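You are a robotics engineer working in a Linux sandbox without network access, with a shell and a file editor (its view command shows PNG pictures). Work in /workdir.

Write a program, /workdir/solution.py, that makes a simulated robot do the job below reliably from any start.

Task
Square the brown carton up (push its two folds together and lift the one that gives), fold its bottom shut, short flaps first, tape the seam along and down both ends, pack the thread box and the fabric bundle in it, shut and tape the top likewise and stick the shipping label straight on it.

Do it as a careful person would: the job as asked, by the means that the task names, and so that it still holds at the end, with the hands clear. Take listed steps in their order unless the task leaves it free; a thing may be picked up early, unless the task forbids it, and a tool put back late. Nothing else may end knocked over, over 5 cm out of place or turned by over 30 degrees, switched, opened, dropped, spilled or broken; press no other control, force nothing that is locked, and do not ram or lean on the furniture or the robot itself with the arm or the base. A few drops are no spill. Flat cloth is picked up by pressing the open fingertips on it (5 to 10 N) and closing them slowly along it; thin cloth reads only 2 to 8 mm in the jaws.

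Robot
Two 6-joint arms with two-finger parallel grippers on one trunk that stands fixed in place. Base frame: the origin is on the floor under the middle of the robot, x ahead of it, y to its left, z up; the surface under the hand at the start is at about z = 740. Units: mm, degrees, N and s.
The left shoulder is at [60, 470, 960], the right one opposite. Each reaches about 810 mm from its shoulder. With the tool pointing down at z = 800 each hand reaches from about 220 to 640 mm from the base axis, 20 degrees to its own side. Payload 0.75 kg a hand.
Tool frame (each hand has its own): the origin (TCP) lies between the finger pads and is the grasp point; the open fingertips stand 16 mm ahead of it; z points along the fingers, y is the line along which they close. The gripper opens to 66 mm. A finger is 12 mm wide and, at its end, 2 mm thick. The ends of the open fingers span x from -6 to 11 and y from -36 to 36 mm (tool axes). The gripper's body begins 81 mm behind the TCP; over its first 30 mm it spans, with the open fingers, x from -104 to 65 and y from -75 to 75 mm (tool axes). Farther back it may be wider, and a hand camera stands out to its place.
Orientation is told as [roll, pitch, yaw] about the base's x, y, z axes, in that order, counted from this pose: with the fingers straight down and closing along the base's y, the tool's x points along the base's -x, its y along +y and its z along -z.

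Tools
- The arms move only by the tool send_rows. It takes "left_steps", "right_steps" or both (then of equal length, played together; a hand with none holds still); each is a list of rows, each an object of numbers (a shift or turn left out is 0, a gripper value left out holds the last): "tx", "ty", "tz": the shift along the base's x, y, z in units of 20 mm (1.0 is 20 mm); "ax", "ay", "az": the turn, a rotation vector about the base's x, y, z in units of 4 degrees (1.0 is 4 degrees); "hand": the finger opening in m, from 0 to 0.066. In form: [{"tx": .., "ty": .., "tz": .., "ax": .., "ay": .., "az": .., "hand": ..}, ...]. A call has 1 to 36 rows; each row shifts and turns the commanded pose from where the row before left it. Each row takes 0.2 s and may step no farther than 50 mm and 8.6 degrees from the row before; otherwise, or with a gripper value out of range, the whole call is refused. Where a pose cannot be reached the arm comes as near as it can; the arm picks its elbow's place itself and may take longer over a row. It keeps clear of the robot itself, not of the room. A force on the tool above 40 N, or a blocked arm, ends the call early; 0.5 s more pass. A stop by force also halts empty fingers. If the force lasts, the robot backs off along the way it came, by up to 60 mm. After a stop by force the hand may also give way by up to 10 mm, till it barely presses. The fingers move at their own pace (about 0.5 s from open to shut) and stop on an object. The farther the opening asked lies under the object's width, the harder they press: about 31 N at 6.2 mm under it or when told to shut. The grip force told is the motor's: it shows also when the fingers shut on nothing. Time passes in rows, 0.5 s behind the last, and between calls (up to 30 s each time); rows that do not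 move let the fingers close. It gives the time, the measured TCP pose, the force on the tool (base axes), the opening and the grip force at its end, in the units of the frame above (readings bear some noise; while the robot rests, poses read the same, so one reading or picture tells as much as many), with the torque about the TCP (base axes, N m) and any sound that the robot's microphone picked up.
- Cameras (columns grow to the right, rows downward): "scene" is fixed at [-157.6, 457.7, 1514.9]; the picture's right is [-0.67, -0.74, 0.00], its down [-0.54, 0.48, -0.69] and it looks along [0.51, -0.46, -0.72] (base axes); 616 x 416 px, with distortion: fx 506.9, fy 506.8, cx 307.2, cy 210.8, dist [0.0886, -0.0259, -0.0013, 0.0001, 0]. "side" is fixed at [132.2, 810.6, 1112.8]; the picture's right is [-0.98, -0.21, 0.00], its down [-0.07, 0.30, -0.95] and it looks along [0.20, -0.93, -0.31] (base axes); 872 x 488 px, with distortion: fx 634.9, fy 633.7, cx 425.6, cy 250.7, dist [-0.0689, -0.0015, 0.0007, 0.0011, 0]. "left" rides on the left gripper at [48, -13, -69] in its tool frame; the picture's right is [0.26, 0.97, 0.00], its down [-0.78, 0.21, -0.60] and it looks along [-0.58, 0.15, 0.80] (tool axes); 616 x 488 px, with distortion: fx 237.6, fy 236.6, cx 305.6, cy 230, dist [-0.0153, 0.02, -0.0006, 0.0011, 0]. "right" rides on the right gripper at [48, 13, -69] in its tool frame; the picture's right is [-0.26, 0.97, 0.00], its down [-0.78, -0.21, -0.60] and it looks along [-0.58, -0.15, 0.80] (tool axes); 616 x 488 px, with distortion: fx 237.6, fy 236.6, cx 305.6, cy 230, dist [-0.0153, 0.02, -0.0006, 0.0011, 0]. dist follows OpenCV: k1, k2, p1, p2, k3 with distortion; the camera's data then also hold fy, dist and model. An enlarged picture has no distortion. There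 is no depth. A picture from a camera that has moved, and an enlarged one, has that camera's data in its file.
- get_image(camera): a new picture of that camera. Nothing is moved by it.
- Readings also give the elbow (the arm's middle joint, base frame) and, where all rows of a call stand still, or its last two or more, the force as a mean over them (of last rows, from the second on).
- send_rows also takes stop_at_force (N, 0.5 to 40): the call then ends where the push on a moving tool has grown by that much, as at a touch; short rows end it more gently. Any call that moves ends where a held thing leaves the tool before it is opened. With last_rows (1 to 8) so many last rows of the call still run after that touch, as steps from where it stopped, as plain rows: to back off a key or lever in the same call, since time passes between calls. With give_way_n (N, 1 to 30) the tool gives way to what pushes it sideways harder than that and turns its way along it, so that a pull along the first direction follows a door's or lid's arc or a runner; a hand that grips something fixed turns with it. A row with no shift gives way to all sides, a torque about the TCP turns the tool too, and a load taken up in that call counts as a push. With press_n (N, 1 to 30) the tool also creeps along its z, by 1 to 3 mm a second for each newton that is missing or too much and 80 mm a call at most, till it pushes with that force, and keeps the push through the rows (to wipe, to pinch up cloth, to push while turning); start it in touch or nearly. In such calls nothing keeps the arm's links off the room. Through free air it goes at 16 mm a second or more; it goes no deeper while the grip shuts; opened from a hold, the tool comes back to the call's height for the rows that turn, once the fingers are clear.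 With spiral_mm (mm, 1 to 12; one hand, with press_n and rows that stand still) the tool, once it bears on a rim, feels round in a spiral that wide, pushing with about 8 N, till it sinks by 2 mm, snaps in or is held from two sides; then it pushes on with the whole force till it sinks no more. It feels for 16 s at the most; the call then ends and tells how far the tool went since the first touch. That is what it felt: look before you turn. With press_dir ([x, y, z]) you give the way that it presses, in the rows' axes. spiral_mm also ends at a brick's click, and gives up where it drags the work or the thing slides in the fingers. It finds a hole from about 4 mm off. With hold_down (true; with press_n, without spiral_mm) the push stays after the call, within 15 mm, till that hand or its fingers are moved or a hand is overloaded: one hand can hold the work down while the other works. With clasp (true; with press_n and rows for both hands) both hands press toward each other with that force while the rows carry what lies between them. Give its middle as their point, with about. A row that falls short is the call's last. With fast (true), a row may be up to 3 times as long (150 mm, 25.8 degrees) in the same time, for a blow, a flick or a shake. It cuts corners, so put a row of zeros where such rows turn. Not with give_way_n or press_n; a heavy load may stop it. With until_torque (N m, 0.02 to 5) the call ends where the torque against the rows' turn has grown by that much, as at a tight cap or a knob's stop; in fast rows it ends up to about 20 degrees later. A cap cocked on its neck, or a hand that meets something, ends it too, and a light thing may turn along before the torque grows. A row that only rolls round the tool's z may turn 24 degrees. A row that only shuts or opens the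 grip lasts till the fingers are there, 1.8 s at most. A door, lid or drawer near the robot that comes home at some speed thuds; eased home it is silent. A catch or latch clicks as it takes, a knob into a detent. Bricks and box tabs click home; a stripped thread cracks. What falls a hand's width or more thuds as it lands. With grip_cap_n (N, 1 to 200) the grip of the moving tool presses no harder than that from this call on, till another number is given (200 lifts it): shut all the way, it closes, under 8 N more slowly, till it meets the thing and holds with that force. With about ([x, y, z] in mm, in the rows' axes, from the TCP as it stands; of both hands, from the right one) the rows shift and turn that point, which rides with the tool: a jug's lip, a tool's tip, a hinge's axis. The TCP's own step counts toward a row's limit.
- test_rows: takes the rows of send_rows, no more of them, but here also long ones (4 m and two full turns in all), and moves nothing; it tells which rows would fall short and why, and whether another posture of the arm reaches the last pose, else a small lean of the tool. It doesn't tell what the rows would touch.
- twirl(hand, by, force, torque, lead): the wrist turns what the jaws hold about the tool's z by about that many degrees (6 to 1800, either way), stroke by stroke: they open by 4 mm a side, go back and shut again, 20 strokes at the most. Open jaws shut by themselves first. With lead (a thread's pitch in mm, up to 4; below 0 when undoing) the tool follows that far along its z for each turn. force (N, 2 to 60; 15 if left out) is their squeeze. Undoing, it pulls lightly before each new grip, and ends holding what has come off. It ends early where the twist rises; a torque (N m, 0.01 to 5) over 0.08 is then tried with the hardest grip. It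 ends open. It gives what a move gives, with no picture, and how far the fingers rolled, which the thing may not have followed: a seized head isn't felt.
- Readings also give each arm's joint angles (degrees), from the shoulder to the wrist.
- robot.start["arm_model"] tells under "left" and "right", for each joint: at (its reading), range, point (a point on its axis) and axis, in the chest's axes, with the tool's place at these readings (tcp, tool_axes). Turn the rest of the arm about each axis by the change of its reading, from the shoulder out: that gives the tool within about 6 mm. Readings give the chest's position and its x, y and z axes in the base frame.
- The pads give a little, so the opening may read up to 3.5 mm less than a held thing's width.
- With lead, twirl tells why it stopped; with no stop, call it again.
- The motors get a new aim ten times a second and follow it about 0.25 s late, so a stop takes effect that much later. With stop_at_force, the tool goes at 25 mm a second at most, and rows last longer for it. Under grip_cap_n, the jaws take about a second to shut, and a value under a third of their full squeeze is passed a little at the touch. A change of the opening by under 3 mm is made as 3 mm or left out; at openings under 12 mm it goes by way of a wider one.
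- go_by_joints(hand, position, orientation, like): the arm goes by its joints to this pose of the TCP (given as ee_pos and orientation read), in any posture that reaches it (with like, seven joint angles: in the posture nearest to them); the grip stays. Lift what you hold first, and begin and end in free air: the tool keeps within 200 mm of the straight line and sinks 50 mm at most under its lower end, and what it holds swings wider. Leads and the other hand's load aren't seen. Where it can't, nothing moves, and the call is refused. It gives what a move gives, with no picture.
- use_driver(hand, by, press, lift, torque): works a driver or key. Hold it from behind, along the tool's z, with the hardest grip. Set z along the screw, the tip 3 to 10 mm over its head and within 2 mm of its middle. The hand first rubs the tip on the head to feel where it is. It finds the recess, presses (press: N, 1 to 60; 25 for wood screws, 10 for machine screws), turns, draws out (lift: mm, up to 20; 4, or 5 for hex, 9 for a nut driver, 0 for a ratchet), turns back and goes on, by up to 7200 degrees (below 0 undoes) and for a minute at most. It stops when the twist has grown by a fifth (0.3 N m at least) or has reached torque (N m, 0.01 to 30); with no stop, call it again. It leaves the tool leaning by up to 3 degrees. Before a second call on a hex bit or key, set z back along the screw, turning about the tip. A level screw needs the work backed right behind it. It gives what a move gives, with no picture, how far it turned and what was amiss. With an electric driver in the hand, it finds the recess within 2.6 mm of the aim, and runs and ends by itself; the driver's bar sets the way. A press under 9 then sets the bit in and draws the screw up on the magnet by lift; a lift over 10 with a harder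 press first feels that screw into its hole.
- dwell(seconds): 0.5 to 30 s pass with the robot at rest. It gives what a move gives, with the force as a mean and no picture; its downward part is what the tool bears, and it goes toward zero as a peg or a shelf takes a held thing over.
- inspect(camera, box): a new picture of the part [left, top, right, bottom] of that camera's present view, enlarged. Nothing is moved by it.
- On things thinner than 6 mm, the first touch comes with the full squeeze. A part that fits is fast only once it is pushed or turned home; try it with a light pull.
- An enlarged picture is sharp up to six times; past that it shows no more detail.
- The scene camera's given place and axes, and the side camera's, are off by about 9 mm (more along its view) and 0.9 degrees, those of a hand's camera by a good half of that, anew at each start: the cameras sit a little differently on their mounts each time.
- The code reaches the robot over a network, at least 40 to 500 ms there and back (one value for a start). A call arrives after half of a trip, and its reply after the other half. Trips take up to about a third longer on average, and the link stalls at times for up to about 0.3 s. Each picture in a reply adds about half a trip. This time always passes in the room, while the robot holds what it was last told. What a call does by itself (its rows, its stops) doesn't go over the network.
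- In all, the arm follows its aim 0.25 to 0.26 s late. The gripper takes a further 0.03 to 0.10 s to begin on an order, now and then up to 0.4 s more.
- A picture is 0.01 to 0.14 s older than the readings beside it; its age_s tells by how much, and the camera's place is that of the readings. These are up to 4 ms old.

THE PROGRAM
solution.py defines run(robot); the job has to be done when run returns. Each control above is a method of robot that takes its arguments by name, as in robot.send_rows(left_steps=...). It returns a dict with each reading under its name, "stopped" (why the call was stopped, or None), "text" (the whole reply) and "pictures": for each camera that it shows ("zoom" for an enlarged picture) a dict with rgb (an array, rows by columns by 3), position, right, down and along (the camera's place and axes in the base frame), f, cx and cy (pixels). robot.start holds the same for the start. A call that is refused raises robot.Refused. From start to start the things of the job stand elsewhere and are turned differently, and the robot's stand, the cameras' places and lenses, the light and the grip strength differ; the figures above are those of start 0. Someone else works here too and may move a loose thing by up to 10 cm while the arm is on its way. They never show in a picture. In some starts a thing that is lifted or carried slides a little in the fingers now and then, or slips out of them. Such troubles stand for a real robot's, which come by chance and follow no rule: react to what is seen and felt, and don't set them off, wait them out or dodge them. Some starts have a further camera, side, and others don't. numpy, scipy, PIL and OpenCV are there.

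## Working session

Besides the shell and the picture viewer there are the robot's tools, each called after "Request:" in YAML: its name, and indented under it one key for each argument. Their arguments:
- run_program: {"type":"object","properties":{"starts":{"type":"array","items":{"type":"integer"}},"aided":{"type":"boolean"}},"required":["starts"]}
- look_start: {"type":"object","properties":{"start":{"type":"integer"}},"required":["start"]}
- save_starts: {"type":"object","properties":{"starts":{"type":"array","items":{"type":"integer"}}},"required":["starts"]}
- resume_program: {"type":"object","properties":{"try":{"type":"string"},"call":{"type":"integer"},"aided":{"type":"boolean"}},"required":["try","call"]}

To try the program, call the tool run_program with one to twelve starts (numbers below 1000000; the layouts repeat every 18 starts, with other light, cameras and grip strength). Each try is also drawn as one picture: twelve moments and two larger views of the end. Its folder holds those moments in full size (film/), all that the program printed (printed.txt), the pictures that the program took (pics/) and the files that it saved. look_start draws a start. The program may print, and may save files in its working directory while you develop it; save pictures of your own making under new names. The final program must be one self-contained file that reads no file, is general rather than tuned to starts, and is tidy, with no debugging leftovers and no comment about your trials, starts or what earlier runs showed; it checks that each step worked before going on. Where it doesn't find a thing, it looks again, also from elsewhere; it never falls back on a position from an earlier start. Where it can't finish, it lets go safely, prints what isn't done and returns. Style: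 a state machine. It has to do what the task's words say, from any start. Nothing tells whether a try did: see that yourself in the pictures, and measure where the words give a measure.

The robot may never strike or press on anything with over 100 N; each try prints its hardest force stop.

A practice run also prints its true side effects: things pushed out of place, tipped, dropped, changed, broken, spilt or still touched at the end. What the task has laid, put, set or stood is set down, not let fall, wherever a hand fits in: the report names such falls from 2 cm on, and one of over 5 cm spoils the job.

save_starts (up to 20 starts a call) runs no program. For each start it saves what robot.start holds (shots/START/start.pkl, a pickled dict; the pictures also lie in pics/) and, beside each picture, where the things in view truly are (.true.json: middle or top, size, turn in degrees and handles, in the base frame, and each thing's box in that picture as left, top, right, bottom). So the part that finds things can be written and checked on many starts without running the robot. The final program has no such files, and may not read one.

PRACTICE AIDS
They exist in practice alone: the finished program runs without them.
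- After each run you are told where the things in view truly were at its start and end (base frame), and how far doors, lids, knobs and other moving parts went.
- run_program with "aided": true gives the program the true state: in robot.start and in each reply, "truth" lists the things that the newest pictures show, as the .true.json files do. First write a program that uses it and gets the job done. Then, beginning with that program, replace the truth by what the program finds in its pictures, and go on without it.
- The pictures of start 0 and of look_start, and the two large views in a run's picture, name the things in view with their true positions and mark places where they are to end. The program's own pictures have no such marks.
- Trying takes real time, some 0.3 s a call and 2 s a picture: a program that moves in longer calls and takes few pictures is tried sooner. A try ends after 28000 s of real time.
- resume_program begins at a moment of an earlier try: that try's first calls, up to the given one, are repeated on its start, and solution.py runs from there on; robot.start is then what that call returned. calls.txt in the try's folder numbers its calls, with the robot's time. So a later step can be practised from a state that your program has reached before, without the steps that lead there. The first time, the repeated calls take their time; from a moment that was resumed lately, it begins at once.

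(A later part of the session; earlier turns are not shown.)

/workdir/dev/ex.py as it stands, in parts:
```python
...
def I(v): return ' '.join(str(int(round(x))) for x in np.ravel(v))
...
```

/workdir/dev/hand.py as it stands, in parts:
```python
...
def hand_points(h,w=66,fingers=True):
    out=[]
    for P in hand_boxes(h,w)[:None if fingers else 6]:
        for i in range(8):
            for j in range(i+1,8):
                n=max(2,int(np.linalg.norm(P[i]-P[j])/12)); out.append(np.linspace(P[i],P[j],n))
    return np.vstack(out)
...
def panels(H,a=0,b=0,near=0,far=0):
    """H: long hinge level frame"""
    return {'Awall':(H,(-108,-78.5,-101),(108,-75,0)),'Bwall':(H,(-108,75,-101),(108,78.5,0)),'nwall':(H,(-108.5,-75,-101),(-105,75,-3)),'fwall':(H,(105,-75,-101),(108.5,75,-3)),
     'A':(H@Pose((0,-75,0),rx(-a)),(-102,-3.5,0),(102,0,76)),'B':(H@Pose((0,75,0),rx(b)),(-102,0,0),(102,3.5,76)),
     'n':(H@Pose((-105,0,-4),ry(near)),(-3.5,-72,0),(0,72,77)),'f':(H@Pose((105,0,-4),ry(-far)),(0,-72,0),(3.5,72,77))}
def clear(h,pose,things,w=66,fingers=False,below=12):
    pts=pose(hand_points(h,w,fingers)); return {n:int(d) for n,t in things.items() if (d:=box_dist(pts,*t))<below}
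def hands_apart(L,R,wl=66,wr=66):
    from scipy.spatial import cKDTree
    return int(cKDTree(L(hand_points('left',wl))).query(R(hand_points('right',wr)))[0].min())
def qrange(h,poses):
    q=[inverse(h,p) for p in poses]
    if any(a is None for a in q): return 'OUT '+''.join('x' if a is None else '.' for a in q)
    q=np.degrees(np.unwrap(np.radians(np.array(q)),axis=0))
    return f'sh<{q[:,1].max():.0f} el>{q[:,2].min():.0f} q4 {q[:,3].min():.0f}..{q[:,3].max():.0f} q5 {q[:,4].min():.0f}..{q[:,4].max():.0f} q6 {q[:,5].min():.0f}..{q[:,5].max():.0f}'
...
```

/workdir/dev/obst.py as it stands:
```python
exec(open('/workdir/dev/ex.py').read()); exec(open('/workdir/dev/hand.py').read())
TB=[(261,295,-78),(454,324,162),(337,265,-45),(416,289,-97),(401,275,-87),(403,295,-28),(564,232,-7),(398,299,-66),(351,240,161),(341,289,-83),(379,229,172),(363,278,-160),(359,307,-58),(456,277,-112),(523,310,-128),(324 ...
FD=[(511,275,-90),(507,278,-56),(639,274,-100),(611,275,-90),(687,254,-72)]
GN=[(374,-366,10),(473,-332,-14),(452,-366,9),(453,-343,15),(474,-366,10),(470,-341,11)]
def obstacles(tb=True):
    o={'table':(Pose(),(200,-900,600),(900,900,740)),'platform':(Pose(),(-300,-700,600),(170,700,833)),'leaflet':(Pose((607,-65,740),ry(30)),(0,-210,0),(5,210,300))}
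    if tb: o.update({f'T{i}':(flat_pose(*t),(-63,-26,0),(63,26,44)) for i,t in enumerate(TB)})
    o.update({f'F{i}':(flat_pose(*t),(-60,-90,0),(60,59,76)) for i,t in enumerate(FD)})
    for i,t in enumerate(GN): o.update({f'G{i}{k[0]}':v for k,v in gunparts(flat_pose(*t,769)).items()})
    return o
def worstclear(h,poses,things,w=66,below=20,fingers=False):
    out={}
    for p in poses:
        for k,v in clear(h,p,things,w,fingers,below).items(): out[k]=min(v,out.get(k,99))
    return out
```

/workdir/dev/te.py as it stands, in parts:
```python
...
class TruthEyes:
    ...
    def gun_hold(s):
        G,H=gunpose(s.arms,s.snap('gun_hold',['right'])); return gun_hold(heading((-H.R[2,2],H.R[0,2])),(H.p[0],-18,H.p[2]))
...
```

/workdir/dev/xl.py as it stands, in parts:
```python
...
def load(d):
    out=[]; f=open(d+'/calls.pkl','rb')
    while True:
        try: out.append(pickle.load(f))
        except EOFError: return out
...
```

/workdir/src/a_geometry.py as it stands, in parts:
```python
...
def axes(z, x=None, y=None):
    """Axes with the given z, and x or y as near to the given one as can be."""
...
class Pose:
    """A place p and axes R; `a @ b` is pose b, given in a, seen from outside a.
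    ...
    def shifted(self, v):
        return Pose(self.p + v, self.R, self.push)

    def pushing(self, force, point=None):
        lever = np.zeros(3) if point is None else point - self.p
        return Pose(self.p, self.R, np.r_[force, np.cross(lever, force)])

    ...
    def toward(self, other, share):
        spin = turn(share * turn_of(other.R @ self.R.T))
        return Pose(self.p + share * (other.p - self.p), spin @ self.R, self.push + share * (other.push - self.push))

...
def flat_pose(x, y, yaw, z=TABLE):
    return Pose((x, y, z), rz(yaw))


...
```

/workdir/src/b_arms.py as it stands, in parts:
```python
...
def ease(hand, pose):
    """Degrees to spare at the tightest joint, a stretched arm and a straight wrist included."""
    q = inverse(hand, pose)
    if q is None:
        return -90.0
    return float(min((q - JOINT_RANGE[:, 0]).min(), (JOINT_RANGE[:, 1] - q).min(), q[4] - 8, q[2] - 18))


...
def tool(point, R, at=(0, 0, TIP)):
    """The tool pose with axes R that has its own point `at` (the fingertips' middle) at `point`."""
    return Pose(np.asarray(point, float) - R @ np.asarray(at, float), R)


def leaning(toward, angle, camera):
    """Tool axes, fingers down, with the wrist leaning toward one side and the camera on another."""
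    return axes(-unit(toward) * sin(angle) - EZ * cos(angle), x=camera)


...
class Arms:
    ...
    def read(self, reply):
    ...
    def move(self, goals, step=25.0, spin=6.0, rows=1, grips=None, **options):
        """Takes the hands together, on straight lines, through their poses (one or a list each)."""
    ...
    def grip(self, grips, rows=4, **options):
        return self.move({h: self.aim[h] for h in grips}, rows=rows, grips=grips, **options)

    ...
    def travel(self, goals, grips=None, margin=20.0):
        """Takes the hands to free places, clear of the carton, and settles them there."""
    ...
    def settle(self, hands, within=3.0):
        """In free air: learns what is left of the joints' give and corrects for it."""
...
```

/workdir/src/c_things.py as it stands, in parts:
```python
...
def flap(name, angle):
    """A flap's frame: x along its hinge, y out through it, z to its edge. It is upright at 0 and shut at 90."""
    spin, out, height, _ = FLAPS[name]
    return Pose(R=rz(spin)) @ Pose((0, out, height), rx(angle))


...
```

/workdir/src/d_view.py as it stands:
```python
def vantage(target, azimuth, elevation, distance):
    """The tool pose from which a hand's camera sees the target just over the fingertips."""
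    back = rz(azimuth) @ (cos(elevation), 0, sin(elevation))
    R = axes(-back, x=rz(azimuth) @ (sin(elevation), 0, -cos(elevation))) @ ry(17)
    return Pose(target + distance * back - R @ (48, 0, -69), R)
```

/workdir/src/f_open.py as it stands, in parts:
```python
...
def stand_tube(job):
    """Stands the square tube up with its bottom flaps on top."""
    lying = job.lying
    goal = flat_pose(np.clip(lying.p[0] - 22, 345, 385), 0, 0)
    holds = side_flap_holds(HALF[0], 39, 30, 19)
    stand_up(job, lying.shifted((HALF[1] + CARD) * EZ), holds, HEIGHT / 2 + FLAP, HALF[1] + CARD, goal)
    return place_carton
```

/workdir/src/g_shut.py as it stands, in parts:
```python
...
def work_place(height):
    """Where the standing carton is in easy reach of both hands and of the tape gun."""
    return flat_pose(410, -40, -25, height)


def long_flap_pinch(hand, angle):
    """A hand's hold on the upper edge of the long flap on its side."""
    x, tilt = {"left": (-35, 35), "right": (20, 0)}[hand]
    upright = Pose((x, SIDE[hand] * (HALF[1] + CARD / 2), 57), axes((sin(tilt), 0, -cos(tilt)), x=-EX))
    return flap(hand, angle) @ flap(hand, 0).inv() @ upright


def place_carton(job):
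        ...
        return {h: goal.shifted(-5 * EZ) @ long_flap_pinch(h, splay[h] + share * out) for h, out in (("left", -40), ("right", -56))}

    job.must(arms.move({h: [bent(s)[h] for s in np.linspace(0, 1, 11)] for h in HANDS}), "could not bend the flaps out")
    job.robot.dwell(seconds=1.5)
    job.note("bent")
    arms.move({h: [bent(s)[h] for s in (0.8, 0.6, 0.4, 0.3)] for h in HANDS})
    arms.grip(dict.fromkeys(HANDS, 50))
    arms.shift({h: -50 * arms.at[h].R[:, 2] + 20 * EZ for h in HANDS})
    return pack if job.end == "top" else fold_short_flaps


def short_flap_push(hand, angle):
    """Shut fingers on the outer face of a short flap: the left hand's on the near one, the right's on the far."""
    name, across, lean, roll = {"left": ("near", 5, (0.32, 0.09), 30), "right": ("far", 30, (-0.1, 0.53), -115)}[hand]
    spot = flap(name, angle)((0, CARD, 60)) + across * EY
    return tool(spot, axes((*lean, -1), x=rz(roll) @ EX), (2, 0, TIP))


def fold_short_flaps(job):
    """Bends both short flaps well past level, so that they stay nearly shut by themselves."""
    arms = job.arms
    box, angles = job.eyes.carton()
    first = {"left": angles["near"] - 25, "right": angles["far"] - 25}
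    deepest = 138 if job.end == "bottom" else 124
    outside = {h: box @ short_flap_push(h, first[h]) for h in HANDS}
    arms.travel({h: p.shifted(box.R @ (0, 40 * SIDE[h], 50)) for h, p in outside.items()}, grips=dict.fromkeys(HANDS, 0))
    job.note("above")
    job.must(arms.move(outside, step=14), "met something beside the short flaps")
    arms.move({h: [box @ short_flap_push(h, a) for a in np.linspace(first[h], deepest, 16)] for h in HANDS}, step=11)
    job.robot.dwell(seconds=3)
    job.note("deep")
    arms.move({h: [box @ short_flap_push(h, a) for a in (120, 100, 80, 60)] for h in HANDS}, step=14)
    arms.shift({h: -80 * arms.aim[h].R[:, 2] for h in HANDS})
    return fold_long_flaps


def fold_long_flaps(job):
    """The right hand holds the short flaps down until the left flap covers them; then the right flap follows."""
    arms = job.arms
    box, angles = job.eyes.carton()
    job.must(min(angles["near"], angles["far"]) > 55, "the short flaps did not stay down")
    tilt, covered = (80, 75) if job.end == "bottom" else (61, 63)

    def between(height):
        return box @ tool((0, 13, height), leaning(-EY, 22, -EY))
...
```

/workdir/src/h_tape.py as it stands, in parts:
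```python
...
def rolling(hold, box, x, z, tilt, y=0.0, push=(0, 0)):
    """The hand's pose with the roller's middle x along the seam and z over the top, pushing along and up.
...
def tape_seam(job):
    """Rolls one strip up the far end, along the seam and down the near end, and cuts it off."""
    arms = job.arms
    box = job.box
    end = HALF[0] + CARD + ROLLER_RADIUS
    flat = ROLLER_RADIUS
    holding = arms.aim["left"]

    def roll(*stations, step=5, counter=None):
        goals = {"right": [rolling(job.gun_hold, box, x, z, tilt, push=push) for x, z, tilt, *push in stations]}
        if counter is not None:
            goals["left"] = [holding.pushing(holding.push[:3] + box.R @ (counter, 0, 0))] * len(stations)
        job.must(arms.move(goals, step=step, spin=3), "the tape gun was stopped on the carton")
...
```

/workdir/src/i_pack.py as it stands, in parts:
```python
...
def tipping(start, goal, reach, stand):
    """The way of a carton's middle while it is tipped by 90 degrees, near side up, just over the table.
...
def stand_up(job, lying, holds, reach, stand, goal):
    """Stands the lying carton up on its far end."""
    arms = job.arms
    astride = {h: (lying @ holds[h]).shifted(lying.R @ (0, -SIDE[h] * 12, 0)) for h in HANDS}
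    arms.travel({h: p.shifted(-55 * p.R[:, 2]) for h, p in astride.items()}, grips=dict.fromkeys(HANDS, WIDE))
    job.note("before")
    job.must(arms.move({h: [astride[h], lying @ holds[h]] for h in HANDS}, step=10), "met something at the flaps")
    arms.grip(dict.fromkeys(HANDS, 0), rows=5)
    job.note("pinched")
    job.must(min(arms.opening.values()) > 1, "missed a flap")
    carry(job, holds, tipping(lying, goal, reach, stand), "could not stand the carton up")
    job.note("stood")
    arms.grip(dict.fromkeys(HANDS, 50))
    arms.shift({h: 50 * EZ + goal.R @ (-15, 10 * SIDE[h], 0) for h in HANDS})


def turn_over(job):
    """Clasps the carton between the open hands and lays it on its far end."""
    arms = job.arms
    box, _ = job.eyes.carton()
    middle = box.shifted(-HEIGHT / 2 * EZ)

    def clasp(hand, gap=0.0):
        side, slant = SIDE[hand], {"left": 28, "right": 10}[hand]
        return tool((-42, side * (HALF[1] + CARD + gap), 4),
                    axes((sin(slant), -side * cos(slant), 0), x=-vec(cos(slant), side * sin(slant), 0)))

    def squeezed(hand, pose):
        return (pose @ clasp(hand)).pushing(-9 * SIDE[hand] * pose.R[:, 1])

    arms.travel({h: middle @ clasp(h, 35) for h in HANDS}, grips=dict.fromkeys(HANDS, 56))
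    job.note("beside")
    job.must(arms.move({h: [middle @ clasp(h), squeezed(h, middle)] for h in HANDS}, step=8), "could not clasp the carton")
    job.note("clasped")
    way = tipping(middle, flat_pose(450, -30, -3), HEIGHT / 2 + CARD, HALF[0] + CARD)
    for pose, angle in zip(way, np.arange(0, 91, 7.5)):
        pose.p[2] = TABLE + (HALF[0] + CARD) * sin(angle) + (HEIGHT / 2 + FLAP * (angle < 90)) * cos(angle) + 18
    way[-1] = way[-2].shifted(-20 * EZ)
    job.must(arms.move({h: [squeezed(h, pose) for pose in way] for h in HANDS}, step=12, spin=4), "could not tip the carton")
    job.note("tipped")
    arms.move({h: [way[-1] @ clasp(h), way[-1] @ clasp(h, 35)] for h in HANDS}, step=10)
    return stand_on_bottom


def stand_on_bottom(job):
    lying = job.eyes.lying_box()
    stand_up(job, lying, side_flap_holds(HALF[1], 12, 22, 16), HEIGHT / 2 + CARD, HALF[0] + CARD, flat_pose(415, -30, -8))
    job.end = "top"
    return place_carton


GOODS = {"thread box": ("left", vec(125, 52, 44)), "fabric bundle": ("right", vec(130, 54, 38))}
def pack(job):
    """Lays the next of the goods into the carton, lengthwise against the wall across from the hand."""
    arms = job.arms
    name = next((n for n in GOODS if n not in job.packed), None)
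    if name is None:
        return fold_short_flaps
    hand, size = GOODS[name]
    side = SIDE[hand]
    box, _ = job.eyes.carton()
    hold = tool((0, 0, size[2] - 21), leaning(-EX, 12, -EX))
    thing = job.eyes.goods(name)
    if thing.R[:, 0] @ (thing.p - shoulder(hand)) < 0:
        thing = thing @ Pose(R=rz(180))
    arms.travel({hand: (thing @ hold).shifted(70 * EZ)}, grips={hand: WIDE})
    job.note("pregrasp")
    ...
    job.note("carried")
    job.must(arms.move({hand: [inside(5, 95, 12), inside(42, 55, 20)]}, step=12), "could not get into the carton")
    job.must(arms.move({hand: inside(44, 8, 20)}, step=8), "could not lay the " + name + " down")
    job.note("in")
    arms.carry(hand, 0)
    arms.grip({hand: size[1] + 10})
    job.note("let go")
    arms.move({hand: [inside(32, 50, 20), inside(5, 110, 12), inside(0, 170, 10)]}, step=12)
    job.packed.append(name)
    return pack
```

```bash
cd /workdir; cat > /tmp/t1.py <<'E'
exec(open('/workdir/dev/obst.py').read())
def sfp(hand, angle, ll):
    lean=np.interp(angle,(100,132),(0.32,ll))
    name, across, lean, roll = {"left": ("near", 5, (lean, 0.09), 30), "right": ("far", 30, (-0.1, 0.53), -115)}[hand]
    spot = flap(name, angle)((0, CARD, 60)) + across * EY
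    return tool(spot, axes((*lean, -1), x=rz(roll) @ EX), (2, 0, TIP))
H=work_place(916)
for ll in (0.32,0.1,0.0):
  print('lean',ll)
  for a in (60,90,105,115,125,138):
    L,R=H@sfp('left',a,ll),H@sfp('right',a,ll); P=panels(H,-33,-20,a,a); P.pop('n'); P.pop('f')
    print(a,hands_apart(L,R,0,0),clear('left',L,P,0,True,25),clear('right',R,P,0,True,25),I(ease('left',L)))
for end,(tilt,cov) in (('bottom',(80,75)),('top',(61,63))):
  H=work_place(916 if end=='bottom' else 845)
  L=H@flap("left", cov) @ Pose((-88, CARD / 2, 52), axes((sin(tilt), 0, -cos(tilt)), x=EZ))
  for x in (-45,-30,-15):
    print(end,x,[hands_apart(L,H@tool(flap("right", a)((-x, CARD, 52)), leaning(-EY, 22, -EY)),3,0) for a in (-33,0,30,50,65,80,90)], [I(ease('right',H@tool(flap("right", a)((-x, CARD, 52)), leaning(-EY, 22, -EY)))) for a in (-33,90)])
E
python3 /tmp/t1.py
```

```text
lean 0.32
60 34 {} {} 34
90 16 {} {} 31
105 18 {} {} 31
115 23 {'nwall': 24} {} 31
125 32 {'nwall': 16, 'A': 23, 'B': 22} {'Awall': 23, 'fwall': 22, 'A': 23} 31
138 46 {'nwall': 7, 'A': 17, 'B': 21} {'Awall': 19, 'fwall': 9, 'A': 19} 32
lean 0.1
60 34 {} {} 34
90 16 {} {} 31
105 15 {} {} 29
115 14 {} {} 27
125 16 {'nwall': 24, 'A': 24} {'Awall': 23, 'fwall': 22, 'A': 23} 24
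138 27 {'nwall': 15, 'A': 18, 'B': 22} {'Awall': 19, 'fwall': 9, 'A': 19} 24
lean 0.0
60 34 {} {} 34
90 16 {} {} 31
105 14 {} {} 29
115 11 {} {} 25
125 13 {'A': 24} {'Awall': 23, 'fwall': 22, 'A': 23} 20
138 21 {'nwall': 20, 'A': 17, 'B': 23} {'Awall': 19, 'fwall': 9, 'A': 19} 18
bottom -45 [106, 93, 82, 66, 56, 50, 49] ['42', '41']
bottom -30 [117, 106, 88, 73, 64, 59, 57] ['42', '41']
bottom -15 [127, 118, 96, 82, 74, 69, 66] ['43', '42']
top -45 [81, 64, 50, 42, 35, 22, 15] ['29', '30']
top -30 [91, 77, 63, 53, 42, 28, 20] ['29', '30']
top -15 [98, 88, 73, 59, 47, 35, 29] ['30', '31']
```

```bash
cd /workdir; cat > /tmp/t2.py <<'E'
exec(open('/workdir/dev/obst.py').read())
def tape_ease(box,hold):
    end=120.5
    st=[(end+14,-48,-13,0,0),(end,-48,-13,-8,0),(end,-12,-15,-8,0),(end+4,24,-15,0,0),(98,12,-15,0,-12),(-103,12,-26,-1,-12),(-end-10,6,-45,0,0),(-end-10,-13,-63,0,0),(-end,-50,-65,8,0),(-end,-56,-16,0,0),(-end-25,-75,-10,0,0),(-end-35,-55,-35,0,0)]
    e=[ease('right',rolling(hold,box,x,z,t)) for x,z,t,*_ in st]
    low=min((rolling(hold,box,x,z,t)(hand_points('right',22))@vec(1,0,0)+1e3*(rolling(hold,box,x,z,t)(hand_points('right',22))[:,2]>840)).min() for x,z,t,*_ in st)
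    return min(e),int(np.argmin(e)),low
for z in (916,845):
 for al in (50,58):
  hold=gun_hold(al,(-57,-18,-1))
  for yaw in (-35,-25,-15,-8):
    print('z',z,'alpha',al,'yaw',yaw,' | '.join(' '.join('%3d/%-2d'%tape_ease(flat_pose(x,y,yaw,z),hold)[:2] for x in (350,380,410,440)) for y in (-90,-65,-40,-15,10)))
print([I(tape_ease(flat_pose(x,-40,-25,845),hold)[2]) for x in (350,380,410)])
E
python3 /tmp/t2.py
```

```text
z 916 alpha 50 yaw -35  26/8   28/8   29/8   29/8  |  20/8   22/8   23/8   24/8  |   5/7   13/7   16/8   17/8  | -90/6  -90/7  -90/7  -90/7  | -90/6  -90/6  -90/6  -90/6 
z 916 alpha 50 yaw -25  33/10  32/10  31/10  30/10 |  34/10  33/10  32/10  32/3  |  30/8   32/8   33/8   24/3  |  25/8   27/8   28/8   13/3  |  19/8   21/8   18/3  -90/3 
z 916 alpha 50 yaw -15  28/10  28/10  28/10  27/3  |  29/10  28/10  28/10  19/3  |  30/10  30/10  25/3    7/3  |  31/10  29/3   15/3  -90/3  |  31/3   19/3  -90/3  -90/2 
z 916 alpha 50 yaw -8  27/10  27/10  28/10  16/3  |  27/10  28/10  24/3    2/3  |  28/10  28/10  15/3  -90/3  |  29/10  20/3  -90/3  -90/0  |  23/3    5/3  -90/3  -90/0 
z 916 alpha 58 yaw -35  20/8   22/8   23/8   24/8  |  -4/7    9/7   14/7   17/8  | -90/6  -90/6  -90/6  -90/6  | -90/6  -90/6  -90/6  -90/3  | -90/5  -90/5  -90/5  -90/3 
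z 916 alpha 58 yaw -25  34/7   36/8   36/3   24/3  |  30/8   32/8   29/3   15/3  |  25/8   27/8   20/3  -90/3  |  18/8   21/8    6/3  -90/3  | -90/7    4/7  -90/3  -90/0 
z 916 alpha 58 yaw -15  40/10  38/3   27/3   10/3  |  41/3   31/3   18/3  -90/3  |  34/3   23/3    3/3  -90/3  |  25/3   11/3  -90/3  -90/0  |  13/3  -90/3  -90/0  -90/0 
z 916 alpha 58 yaw -8  38/10  32/3   19/3  -90/3  |  35/3   24/3    5/3  -90/3  |  28/3   14/3  -90/3  -90/0  |  17/3  -90/3  -90/2  -90/0  | -90/3  -90/3  -90/0  -90/0 
z 845 alpha 50 yaw -35  19/1   21/1   22/8   23/8  |  15/8   16/8   17/8   18/8  |   7/8    9/8   11/8   12/8  | -90/7  -90/7    0/7    3/8  | -90/6  -90/7  -90/7  -90/7 
z 845 alpha 50 yaw -25  21/10  19/10  18/10  18/10 |  22/1   21/10  20/10  20/10 |  23/1   23/10  22/10  22/10 |  19/8   21/8   22/8   23/8  |  14/8   15/8   17/8   18/8 
z 845 alpha 50 yaw -15  15/10  14/10  14/10  15/10 |  16/10  15/10  15/10  16/10 |  17/10  17/10  17/10  18/10 |  19/10  19/10  19/10  19/10 |  21/10  21/10  21/10  17/3 
z 845 alpha 50 yaw -8  13/10  13/10  15/9   16/9  |  13/10  14/10  15/10  16/9  |  15/10  15/10  16/10  17/9  |  16/10  16/10  17/10  16/3  |  18/10  18/10  19/10 -90/3 
z 845 alpha 58 yaw -35  15/8   16/8   17/8   18/8  |   7/8    9/8   11/8   12/8  | -90/7  -90/7  -90/7    1/7  | -90/6  -90/6  -90/6  -90/6  | -90/6  -90/6  -90/6  -90/6 
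z 845 alpha 58 yaw -25  28/8   30/8   30/10  30/10 |  24/8   25/8   27/8   27/8  |  19/8   21/8   22/8   23/8  |  13/8   15/8   17/8   18/8  |   5/8    8/8   10/8   11/3 
z 845 alpha 58 yaw -15  27/10  26/10  26/10  27/10 |  28/10  27/10  28/10  28/10 |  30/10  29/10  29/10  22/3  |  28/8   30/8   27/3    9/3  |  24/8   26/8   15/3  -90/3 
z 845 alpha 58 yaw -8  24/10  25/10  25/10  26/9  |  25/10  26/10  26/10  23/3  |  27/10  27/10  27/10  11/3  |  28/10  28/10  18/3  -90/3  |  30/10  21/3  -90/3  -90/0 
['890', '920', '950']
```

```bash
cd /workdir; python3 - <<'E'
import re
p='src/g_shut.py'; s=open(p).read()
s=s.replace('''    return flat_pose(410, -40, -25, height)
''','''    return flat_pose(398, -48, -23, height)


def astray(box, distance, angle):
    """Whether the carton stands farther than that from the work place."""
    return max(box.gap(work_place(box.p[2])) / vec(distance, angle)) > 1


def look_at_carton(job):
    """Sees how far the standing carton's upper end is shut."""
    job.box, job.flaps = box, flaps = job.eyes.carton()
    long, short = [flaps[h] for h in HANDS], [flaps["near"], flaps["far"]]
    if min(long) > 50:
        return hold_shut
    if max(long) > 18:
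        return fold_long_flaps
    if max(long) > -12 or astray(box, 35, 12):
        return place_carton
    if job.end == "top" and len(job.packed) < len(GOODS):
        return pack
    return fold_long_flaps if min(short) > 64 else fold_short_flaps
''')
s=s.replace('''    arms = job.arms
    box, angles = job.eyes.carton()
    splay''','''    arms, box, angles = job.arms, job.box, job.flaps
    splay''')
s=s.replace('''    return pack if job.end == "top" else fold_short_flaps
''','''    return look_at_carton
''')
s=s.replace('''    name, across, lean, roll = {"left": ("near", 5, (0.32, 0.09), 30), "right": ("far", 30, (-0.1, 0.53), -115)}[hand]
''','''    back = np.interp(angle, (105, 135), (0.34, 0.12))
    name, across, lean, roll = {"left": ("near", 5, (back, 0.09), 30), "right": ("far", 30, (-0.1, 0.53), -115)}[hand]
''')
s=s.replace('''    arms = job.arms
    box, angles = job.eyes.carton()
    first = {"left": angles["near"] - 25''','''    arms, box, angles = job.arms, job.box, job.flaps
    first = {"left": angles["near"] - 25''')
s=s.replace('''    return fold_long_flaps


def fold_long_flaps''','''    return look_at_carton


def fold_long_flaps''')
i=s.index('def fold_long_flaps')
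s=s[:i]+'''def right_flap_push(angle, x=45.0):
    """The right hand's shut fingers on the outer face of the right flap."""
    return tool(flap("right", angle)((-x, CARD, 52)), leaning(-EY, 22, -EY))


def astride_seam(angle=90.0):
    """The open left hand with one fingertip on the left flap; once that is shut, the other is on the right one."""
    return tool(flap("left", angle)((-55, CARD, 60 - angle / 8)), leaning(-EX, 50, EX), (-4, -WIDE / 2, TIP))


def fold_long_flaps(job):
    """The right hand holds the short flaps down until the left flap covers them; then the right flap follows."""
    arms, box, angles = job.arms, job.box, job.flaps
    tilt, covered = (80, 75) if job.end == "bottom" else (61, 63)
    first, uncovered = angles["left"], angles["left"] < 18

    def between(height, aside=0.0):
        return box @ tool((0, 13 - aside, height), leaning(-EY, 22, -EY))

    def edge(angle, back=0.0):
        return box @ flap("left", angle) @ Pose((-88 - back, CARD / 2, 52), axes((sin(tilt), 0, -cos(tilt)), x=EZ))

    beside = box @ right_flap_push(angles["right"], -25).shifted(-50 * EY)
    arms.travel({"right": between(105, 25) if uncovered else beside.shifted(60 * EZ), "left": edge(first, 70).shifted(70 * EZ)},
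                grips=dict.fromkeys(HANDS, WIDE))
    job.must(arms.move({"right": between(40) if uncovered else arms.aim["right"], "left": edge(first, 50)}, step=15),
             "met something over the flaps")
    arms.settle(HANDS)
    job.note("above")
    job.must(arms.move({"right": between(-24) if uncovered else arms.aim["right"], "left": edge(first)}, step=7),
             "could not press the short flaps down")
    arms.grip({"left": 0})
    job.note("down")
    job.must(arms.opening["left"] > 1, "missed the left flap")
    job.must(arms.move({"left": [edge(a).shifted(-5 * EZ) for a in np.linspace(first, 55, 12)]}, step=6), "the left flap jams")
    job.note("B55")
    if uncovered:
        job.must(arms.move({"right": [between(20, 20), between(115, 45)]}), "the right hand is caught")
    arms.move({"left": [edge(a).shifted(-6 * EZ) for a in (60, covered)], "right": [beside.shifted(75 * EZ), beside.shifted(60 * EZ)]},
              step=15, grips={"right": 0})
    job.note("B75")
    job.must(arms.move({"right": beside}, step=15), "met something beside the right flap")
    way = [box @ right_flap_push(a, np.interp(a, (55, 85), (-25, 45))).shifted(-2 * EZ) for a in np.linspace(angles["right"], 85, 14)]
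    job.must(arms.move({"right": way + [(box @ right_flap_push(90)).pushing(-8 * EZ)]}, step=12), "the right flap jams")
    job.note("A90")
    arms.grip({"left": 20})
    arms.move({"left": edge(covered, 55).shifted(10 * EZ)}, step=10)
    job.note("left out")
    above = box @ astride_seam(15).shifted(25 * EZ)
    arms.move({"left": [above.shifted(box.R @ (-80, 0, 5)), above]}, step=15, grips={"left": WIDE})
    arms.settle(["left"])
    job.must(arms.move({"left": [box @ astride_seam(a) for a in range(15, 91, 15)]}, step=8), "the left flap jams")
    return hand_over


def hold_shut(job):
    """Puts both hands back on long flaps that have stayed nearly shut."""
    arms = job.arms
    holds = {"left": job.box @ astride_seam(), "right": (job.box @ right_flap_push(90)).pushing(-8 * EZ)}
    arms.travel({h: Pose(p.p + 70 * EZ, p.R) for h, p in holds.items()}, grips={"left": WIDE, "right": 0})
    job.must(arms.move(holds, step=10), "could not press the flaps down")
    return hand_over


def hand_over(job):
    """Slides the carton to the work place under both hands, if need be, and leaves the left one holding it shut."""
    arms, box = job.arms, job.box
    if astray(box, 20, 6):
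        way = [box.toward(work_place(box.p[2]), s) for s in np.linspace(0, 1, 8)]
        job.must(arms.move({"left": [(p @ astride_seam()).pushing(-8 * EZ) for p in way],
                            "right": [(p @ right_flap_push(90)).pushing(-8 * EZ) for p in way]}, step=8), "could not slide the carton")
        box = way[-1]
    job.must(arms.move({"left": (box @ astride_seam()).pushing(-17 * EZ)}), "could not hold the carton")
    arms.move({"right": box @ right_flap_push(90).shifted((0, -40, 70))})
    job.note("held")
    job.box, flaps = job.eyes.carton(["right"])
    job.must(min(flaps[h] for h in HANDS) > 80, "a long flap is not shut")
    job.must(not astray(job.box, 45, 13), "the carton is out of the tape gun's reach")
    return take_gun
'''
open(p,'w').write(s)

p='src/f_open.py'; s=open(p).read()
s=s.replace('''goal)
    return place_carton''','''goal)
    return look_at_carton''')
open(p,'w').write(s)

p='src/i_pack.py'; s=open(p).read()
s=s.replace('''    job.end = "top"
    return place_carton''','''    job.end = "top"
    return look_at_carton''')
s=s.replace('''    name = next((n for n in GOODS if n not in job.packed), None)
    if name is None:
        return fold_short_flaps
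''','''    name = next(n for n in GOODS if n not in job.packed)
''')
s=s.replace('''    box, _ = job.eyes.carton()
    hold = tool((0, 0, size''','''    box = job.box
    hold = tool((0, 0, size''')
s=s.replace('''    job.packed.append(name)
    return pack''','''    job.packed.append(name)
    return look_at_carton''')
open(p,'w').write(s)
E
cat > dev/dry.py <<'E'
"""dry run: perfect robot, nominal eyes; prints ease / clearances per state"""
exec(open('/workdir/dev/obst.py').read())
class DryRobot:
    class Refused(Exception): pass
    def __init__(s): s.start=pickle.load(open('/workdir/shots/0/start.pkl','rb')); s._n=0
    def dwell(s,seconds): pass
class Always(list):
    def __contains__(s,x): return x=='rip' or (x=='snap' and s.cut)
    cut=False
class DryArms(Arms):
    def play(s,paths,grips=None,**o):
        n=max(map(len,paths.values()))
        for h,g in (grips or {}).items(): s.opening[h]=max(g,s.held)
        for i in range(n):
            for h,p in paths.items(): s.aim[h]=s.at[h]=p[min(i,len(p)-1)]
            s.trace.append((dict(s.aim),dict(s.opening),set(paths),s.tag))
        s.time+=0.2*n+0.9; return True
    def feel(s,*a,**k): s.time+=5; return True
class DryEyes:
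    def __init__(s,robot,arms): s.arms=arms; s.box=work_place(916); s.flaps=dict(left=-20,right=-32,near=75,far=75)
    def park(s,c,hands=HANDS,dist=400): s.arms.travel({h:vantage(c,130*SIDE[h],50,dist) for h in hands},grips=dict.fromkeys(hands,WIDE))
    def carton(s,hands=HANDS):
        H=s.box; op=min(s.flaps.values())<80
        s.arms.obstacle=(flat_pose(*H.p[:2],H.yaw),vec(110,80+76*sin(max(0,-s.flaps['right'])),H.p[2]-TABLE+(76 if op else 4))); s.park(H.p-(0,0,20 if op else 45),hands); return s.box,s.flaps
    def gun_lying(s): return s.gun
    def gun_hold(s): return gun_hold(54,(-57,-18,-1))
    def goods(s,n): return s.things[n]
    def label(s): return s.things['label']
    def lying_box(s): return s.lying
class DryJob(Job):
    def __init__(s,**kw):
        Job.__init__(s,DryRobot(),DryEyes); s.arms.__class__=DryArms; a=s.arms; a.trace=[]; a.time=0; a.tag=''; a.held=0; a.sounds=Always(); s.__dict__.update(kw)
    def must(s,*a): pass
    def note(s,t): s.arms.tag=t
def dry(job,state,skip=(),below=15,things=None):
    a=job.arms; a.trace=[]; a.time=0; a.tag='^'; nxt=state(job); O={k:v for k,v in (things or obstacles()).items() if not any(k.startswith(x) for x in skip)}
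    E={}; C={}; D=(999,'')
    for aims,op,moved,tag in a.trace[::2]:
        for h in moved:
            e=ease(h,aims[h]); E[h]=min(E.get(h,(99,'')),(int(e),tag))
            if aims[h](HAND_OUTLINE)[:,2].min()<860 or aims[h].p[0]>520:
                for k,v in clear(h,aims[h],O,op[h],k_f:=False,below).items(): C[h[0]+k]=min(C.get(h[0]+k,(99,'')),(v,tag))
        D=min(D,(hands_apart(aims['left'],aims['right'],op['left'],op['right']),tag))
    print(state.__name__,'->',nxt and nxt.__name__,'t',int(a.time),'ease',E,'apart',D,'\n     ',C)
E
cat > /tmp/t3.py <<'E'
exec(open('/workdir/dev/dry.py').read())
for z,end in ((916,'bottom'),(845,'top')):
    j=DryJob(end=end); e=j.eyes; e.box=j.box=work_place(z); j.flaps=e.flaps; e.carton()
    dry(j,place_carton); e.carton(); dry(j,fold_short_flaps); e.carton(); dry(j,fold_long_flaps); e.flaps=dict.fromkeys(FLAPS,90); dry(j,hand_over)
    if end=='bottom': e.carton(); dry(j,turn_over)
E
python3 /tmp/t3.py
```

```text
place_carton -> look_at_carton t 19 ease {'right': (18, 'bent'), 'left': (11, 'bent')} apart (85, 'carried') 
      {}
fold_short_flaps -> look_at_carton t 15 ease {'right': (33, 'above'), 'left': (23, 'above')} apart (18, 'above') 
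      {}
fold_long_flaps -> hand_over t 43 ease {'right': (40, 'above'), 'left': (33, 'A90')} apart (32, 'down') 
      {}
hand_over -> take_gun t 6 ease {'left': (34, '^'), 'right': (48, '^')} apart (52, '^') 
      {}
turn_over -> stand_on_bottom t 19 ease {'right': (1, 'beside'), 'left': (27, '^')} apart (108, '^') 
      {'lT8': (10, '^'), 'lT10': (10, '^'), 'rplatform': (12, 'beside'), 'rG1r': (14, 'tipped'), 'rG3r': (14, 'tipped'), 'rG5r': (14, 'tipped')}
place_carton -> look_at_carton t 19 ease {'right': (15, 'bent'), 'left': (3, 'bent')} apart (85, 'carried') 
      {}
fold_short_flaps -> look_at_carton t 14 ease {'right': (29, 'above'), 'left': (21, 'above')} apart (17, 'above') 
      {}
fold_long_flaps -> hand_over t 41 ease {'right': (27, 'B75'), 'left': (22, 'A90')} apart (33, 'down') 
      {'lplatform': (-4, 'A90')}
hand_over -> take_gun t 6 ease {'left': (30, '^'), 'right': (36, '^')} apart (52, '^') 
      {}
```

```bash
cd /workdir; python3 - <<'E'
p='src/g_shut.py'; s=open(p).read()
s=s.replace('''flat_pose(398, -48, -23, height)''','''flat_pose(*((396, -50) if height > TABLE + HEIGHT + FLAP / 2 else (418, -42)), -23, height)''')
open(p,'w').write(s)
E
cat > /tmp/t4.py <<'E'
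exec(open('/workdir/dev/dry.py').read())
for z in (916,845):
  G=work_place(z)
  for out in (-40,-30): print(z,out,qrange('left',[G@long_flap_pinch('left',a) for a in np.linspace(-10,-10+out,5)]))
  print(qrange('right',[G@long_flap_pinch('right',a) for a in np.linspace(-14,-70,5)]))
def clasp(hand, gap, slant,x=-42,z=4):
    side=SIDE[hand]
    return tool((x, side * (HALF[1] + CARD + gap), z), axes((sin(slant), -side * cos(slant), 0), x=-vec(cos(slant), side * sin(slant), 0)))
for st in ((396,-50,-23),(420,-40,-10),(430,-30,0)):
 for goal in ((450,-30,-3),(450,-10,0),(450,-30,8)):
  mid=flat_pose(*st,865.5); way=tipping(mid,flat_pose(*goal),54,108.5)
  for pose, angle in zip(way, np.arange(0, 91, 7.5)):
        pose.p[2] = TABLE + (HALF[0] + CARD) * sin(angle) + (HEIGHT / 2 + FLAP * (angle < 90)) * cos(angle) + 18
  way[-1] = way[-2].shifted(-20 * EZ)
  print(st,goal,'R',I([ease('right',p@clasp('right',0,10)) for p in way]),qrange('right',[p@clasp('right',0,10) for p in way]),'L',I(min(ease('left',p@clasp('left',0,28)) for p in way)))
E
python3 /tmp/t4.py; grep -h -A22 "== turn_over" runs/056*/log.txt | cut -c1-150
```

```text
916 -40 sh<17 el>91 q4 -18..91 q5 20..38 q6 -44..47
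916 -30 sh<17 el>91 q4 -18..61 q5 20..38 q6 -18..47
sh<12 el>92 q4 6..125 q5 29..63 q6 -61..64
845 -40 sh<26 el>96 q4 -21..107 q5 14..30 q6 -65..49
845 -30 sh<24 el>96 q4 -21..90 q5 14..27 q6 -51..49
sh<24 el>94 q4 7..132 q5 23..55 q6 -73..61
(396, -50, -23) (450, -30, -3) R 1 6 12 18 25 32 40 47 51 49 46 41 36 34 sh<36 el>107 q4 103..174 q5 58..84 q6 -89..39 L 31
(396, -50, -23) (450, -10, 0) R 1 6 12 19 26 34 41 49 51 47 44 39 34 31 sh<39 el>101 q4 101..174 q5 58..84 q6 -89..43 L 31
(396, -50, -23) (450, -30, 8) R 1 8 16 24 33 42 48 52 49 45 41 35 30 27 sh<43 el>92 q4 90..174 q5 61..84 q6 -89..48 L 29
(420, -40, -10) (450, -30, -3) R 31 34 37 41 45 49 52 51 49 47 44 40 36 34 sh<36 el>107 q4 103..144 q5 61..79 q6 -82..39 L 30
(420, -40, -10) (450, -10, 0) R 31 34 37 41 46 50 51 49 48 45 42 38 34 31 sh<39 el>101 q4 101..144 q5 61..79 q6 -82..43 L 30
(420, -40, -10) (450, -30, 8) R 31 36 41 46 49 50 49 48 45 42 39 34 30 27 sh<43 el>92 q4 90..144 q5 65..79 q6 -82..48 L 25
(430, -30, 0) (450, -30, -3) R 35 39 43 45 47 48 49 48 47 45 43 40 36 34 sh<36 el>107 q4 103..125 q5 63..78 q6 -74..39 L 12
(430, -30, 0) (450, -10, 0) R 35 39 42 45 46 47 47 47 45 43 41 37 34 31 sh<39 el>101 q4 101..125 q5 63..78 q6 -74..43 L 12
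(430, -30, 0) (450, -30, 8) R 35 39 42 44 45 46 46 45 43 40 37 34 30 27 sh<43 el>92 q4 90..125 q5 68..78 q6 -74..48 L 12
== turn_over # 0
   T carton 419 -37 916 yaw -25 tilt 0 far=90 left=90 near=90 right=90 wall 88
beside#6 | l tip 431 83 871 lead -2 0 -1 F -8 4 6 g56 | r tip 332 -122 869 lead 0 1 1 F -6 -4 8 g56
clasped#7 | l tip 420 55 871 lead -5 -3 -1 F 4 13 4 g56 | r tip 348 -91 869 lead -1 1 1 F -8 -16 6 g56
tipped#8 | l tip 460 52 888 lead -2 -4 0 F -2 14 4 g56 | r tip 451 -111 888 lead -1 2 1 F -12 -17 6 g56
== stand_on_bottom # 9
   T lying 452 -28 848 -100 5 0
before#15 | l tip 312 71 878 lead 1 0 -1 F 0 -1 5 g66 | r tip 304 -111 876 lead 0 0 1 F 1 4 4 g66
pinched#17 | l tip 366 64 855 lead 1 2 0 F 4 -10 -2 g3 | r tip 358 -109 854 lead 0 -1 0 F 2 10 -1 g3
stood#18 | l tip 432 54 885 lead 2 2 -3 F 20 -19 1 g2 | r tip 411 -118 883 lead -2 0 -1 F 5 3 6 g3
   T  416 -32 842 yaw -10 tilt 0 far=0 left=-15 near=0 right=-14 wall 88
  !! 23 ['left hand ourow 3 (row 3: the arm is stretched; short by 18.0 mm and 0.0 degrees)']
== place_carton # 23
   T carton 416 -30 842 yaw -11 tilt 0 far=0 left=-3 near=0 right=-1 wall 88
above#29 | l tip 404 51 946 lead 1 1 0 F -6 10 -1 g66 | r tip 421 -108 945 lead 1 1 -1 F -10 -9 -2 g66
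pinched#31 | l tip 407 56 885 lead -1 2 0 F 5 -11 0 g2 | r tip 418 -117 885 lead 2 -2 -3 F 9 10 0 g2
carried#32 | l tip 423 47 883 lead -1 0 -1 F 0 -1 6 g2 | r tip 390 -123 884 lead 1 -4 -5 F 4 7 8 g2
bent#34 | l tip 436 70 871 lead -3 0 -6 F 0 1 9 g3 | r tip 381 -151 856 lead -1 -1 -6 F 2 0 9 g2
   T  412 -34 842 yaw -25 tilt 0 far=0 left=-46 near=0 right=-71 wall 87
== pack # 40
   T carton 411 -36 842 yaw -26 tilt 0 far=0 left=-21 near=0 right=-32 wall 87
gripped#49 | l tip 261 294 762 lead 0 1 1 F 2 0 11 g51 | r tip 315 -185 1045 lead 2 1 2 F 4 4 -1 g66
  !! 50 ['stopped in row 5 (left hand): the held thing left the tool; the commanded pose is now the ']
```

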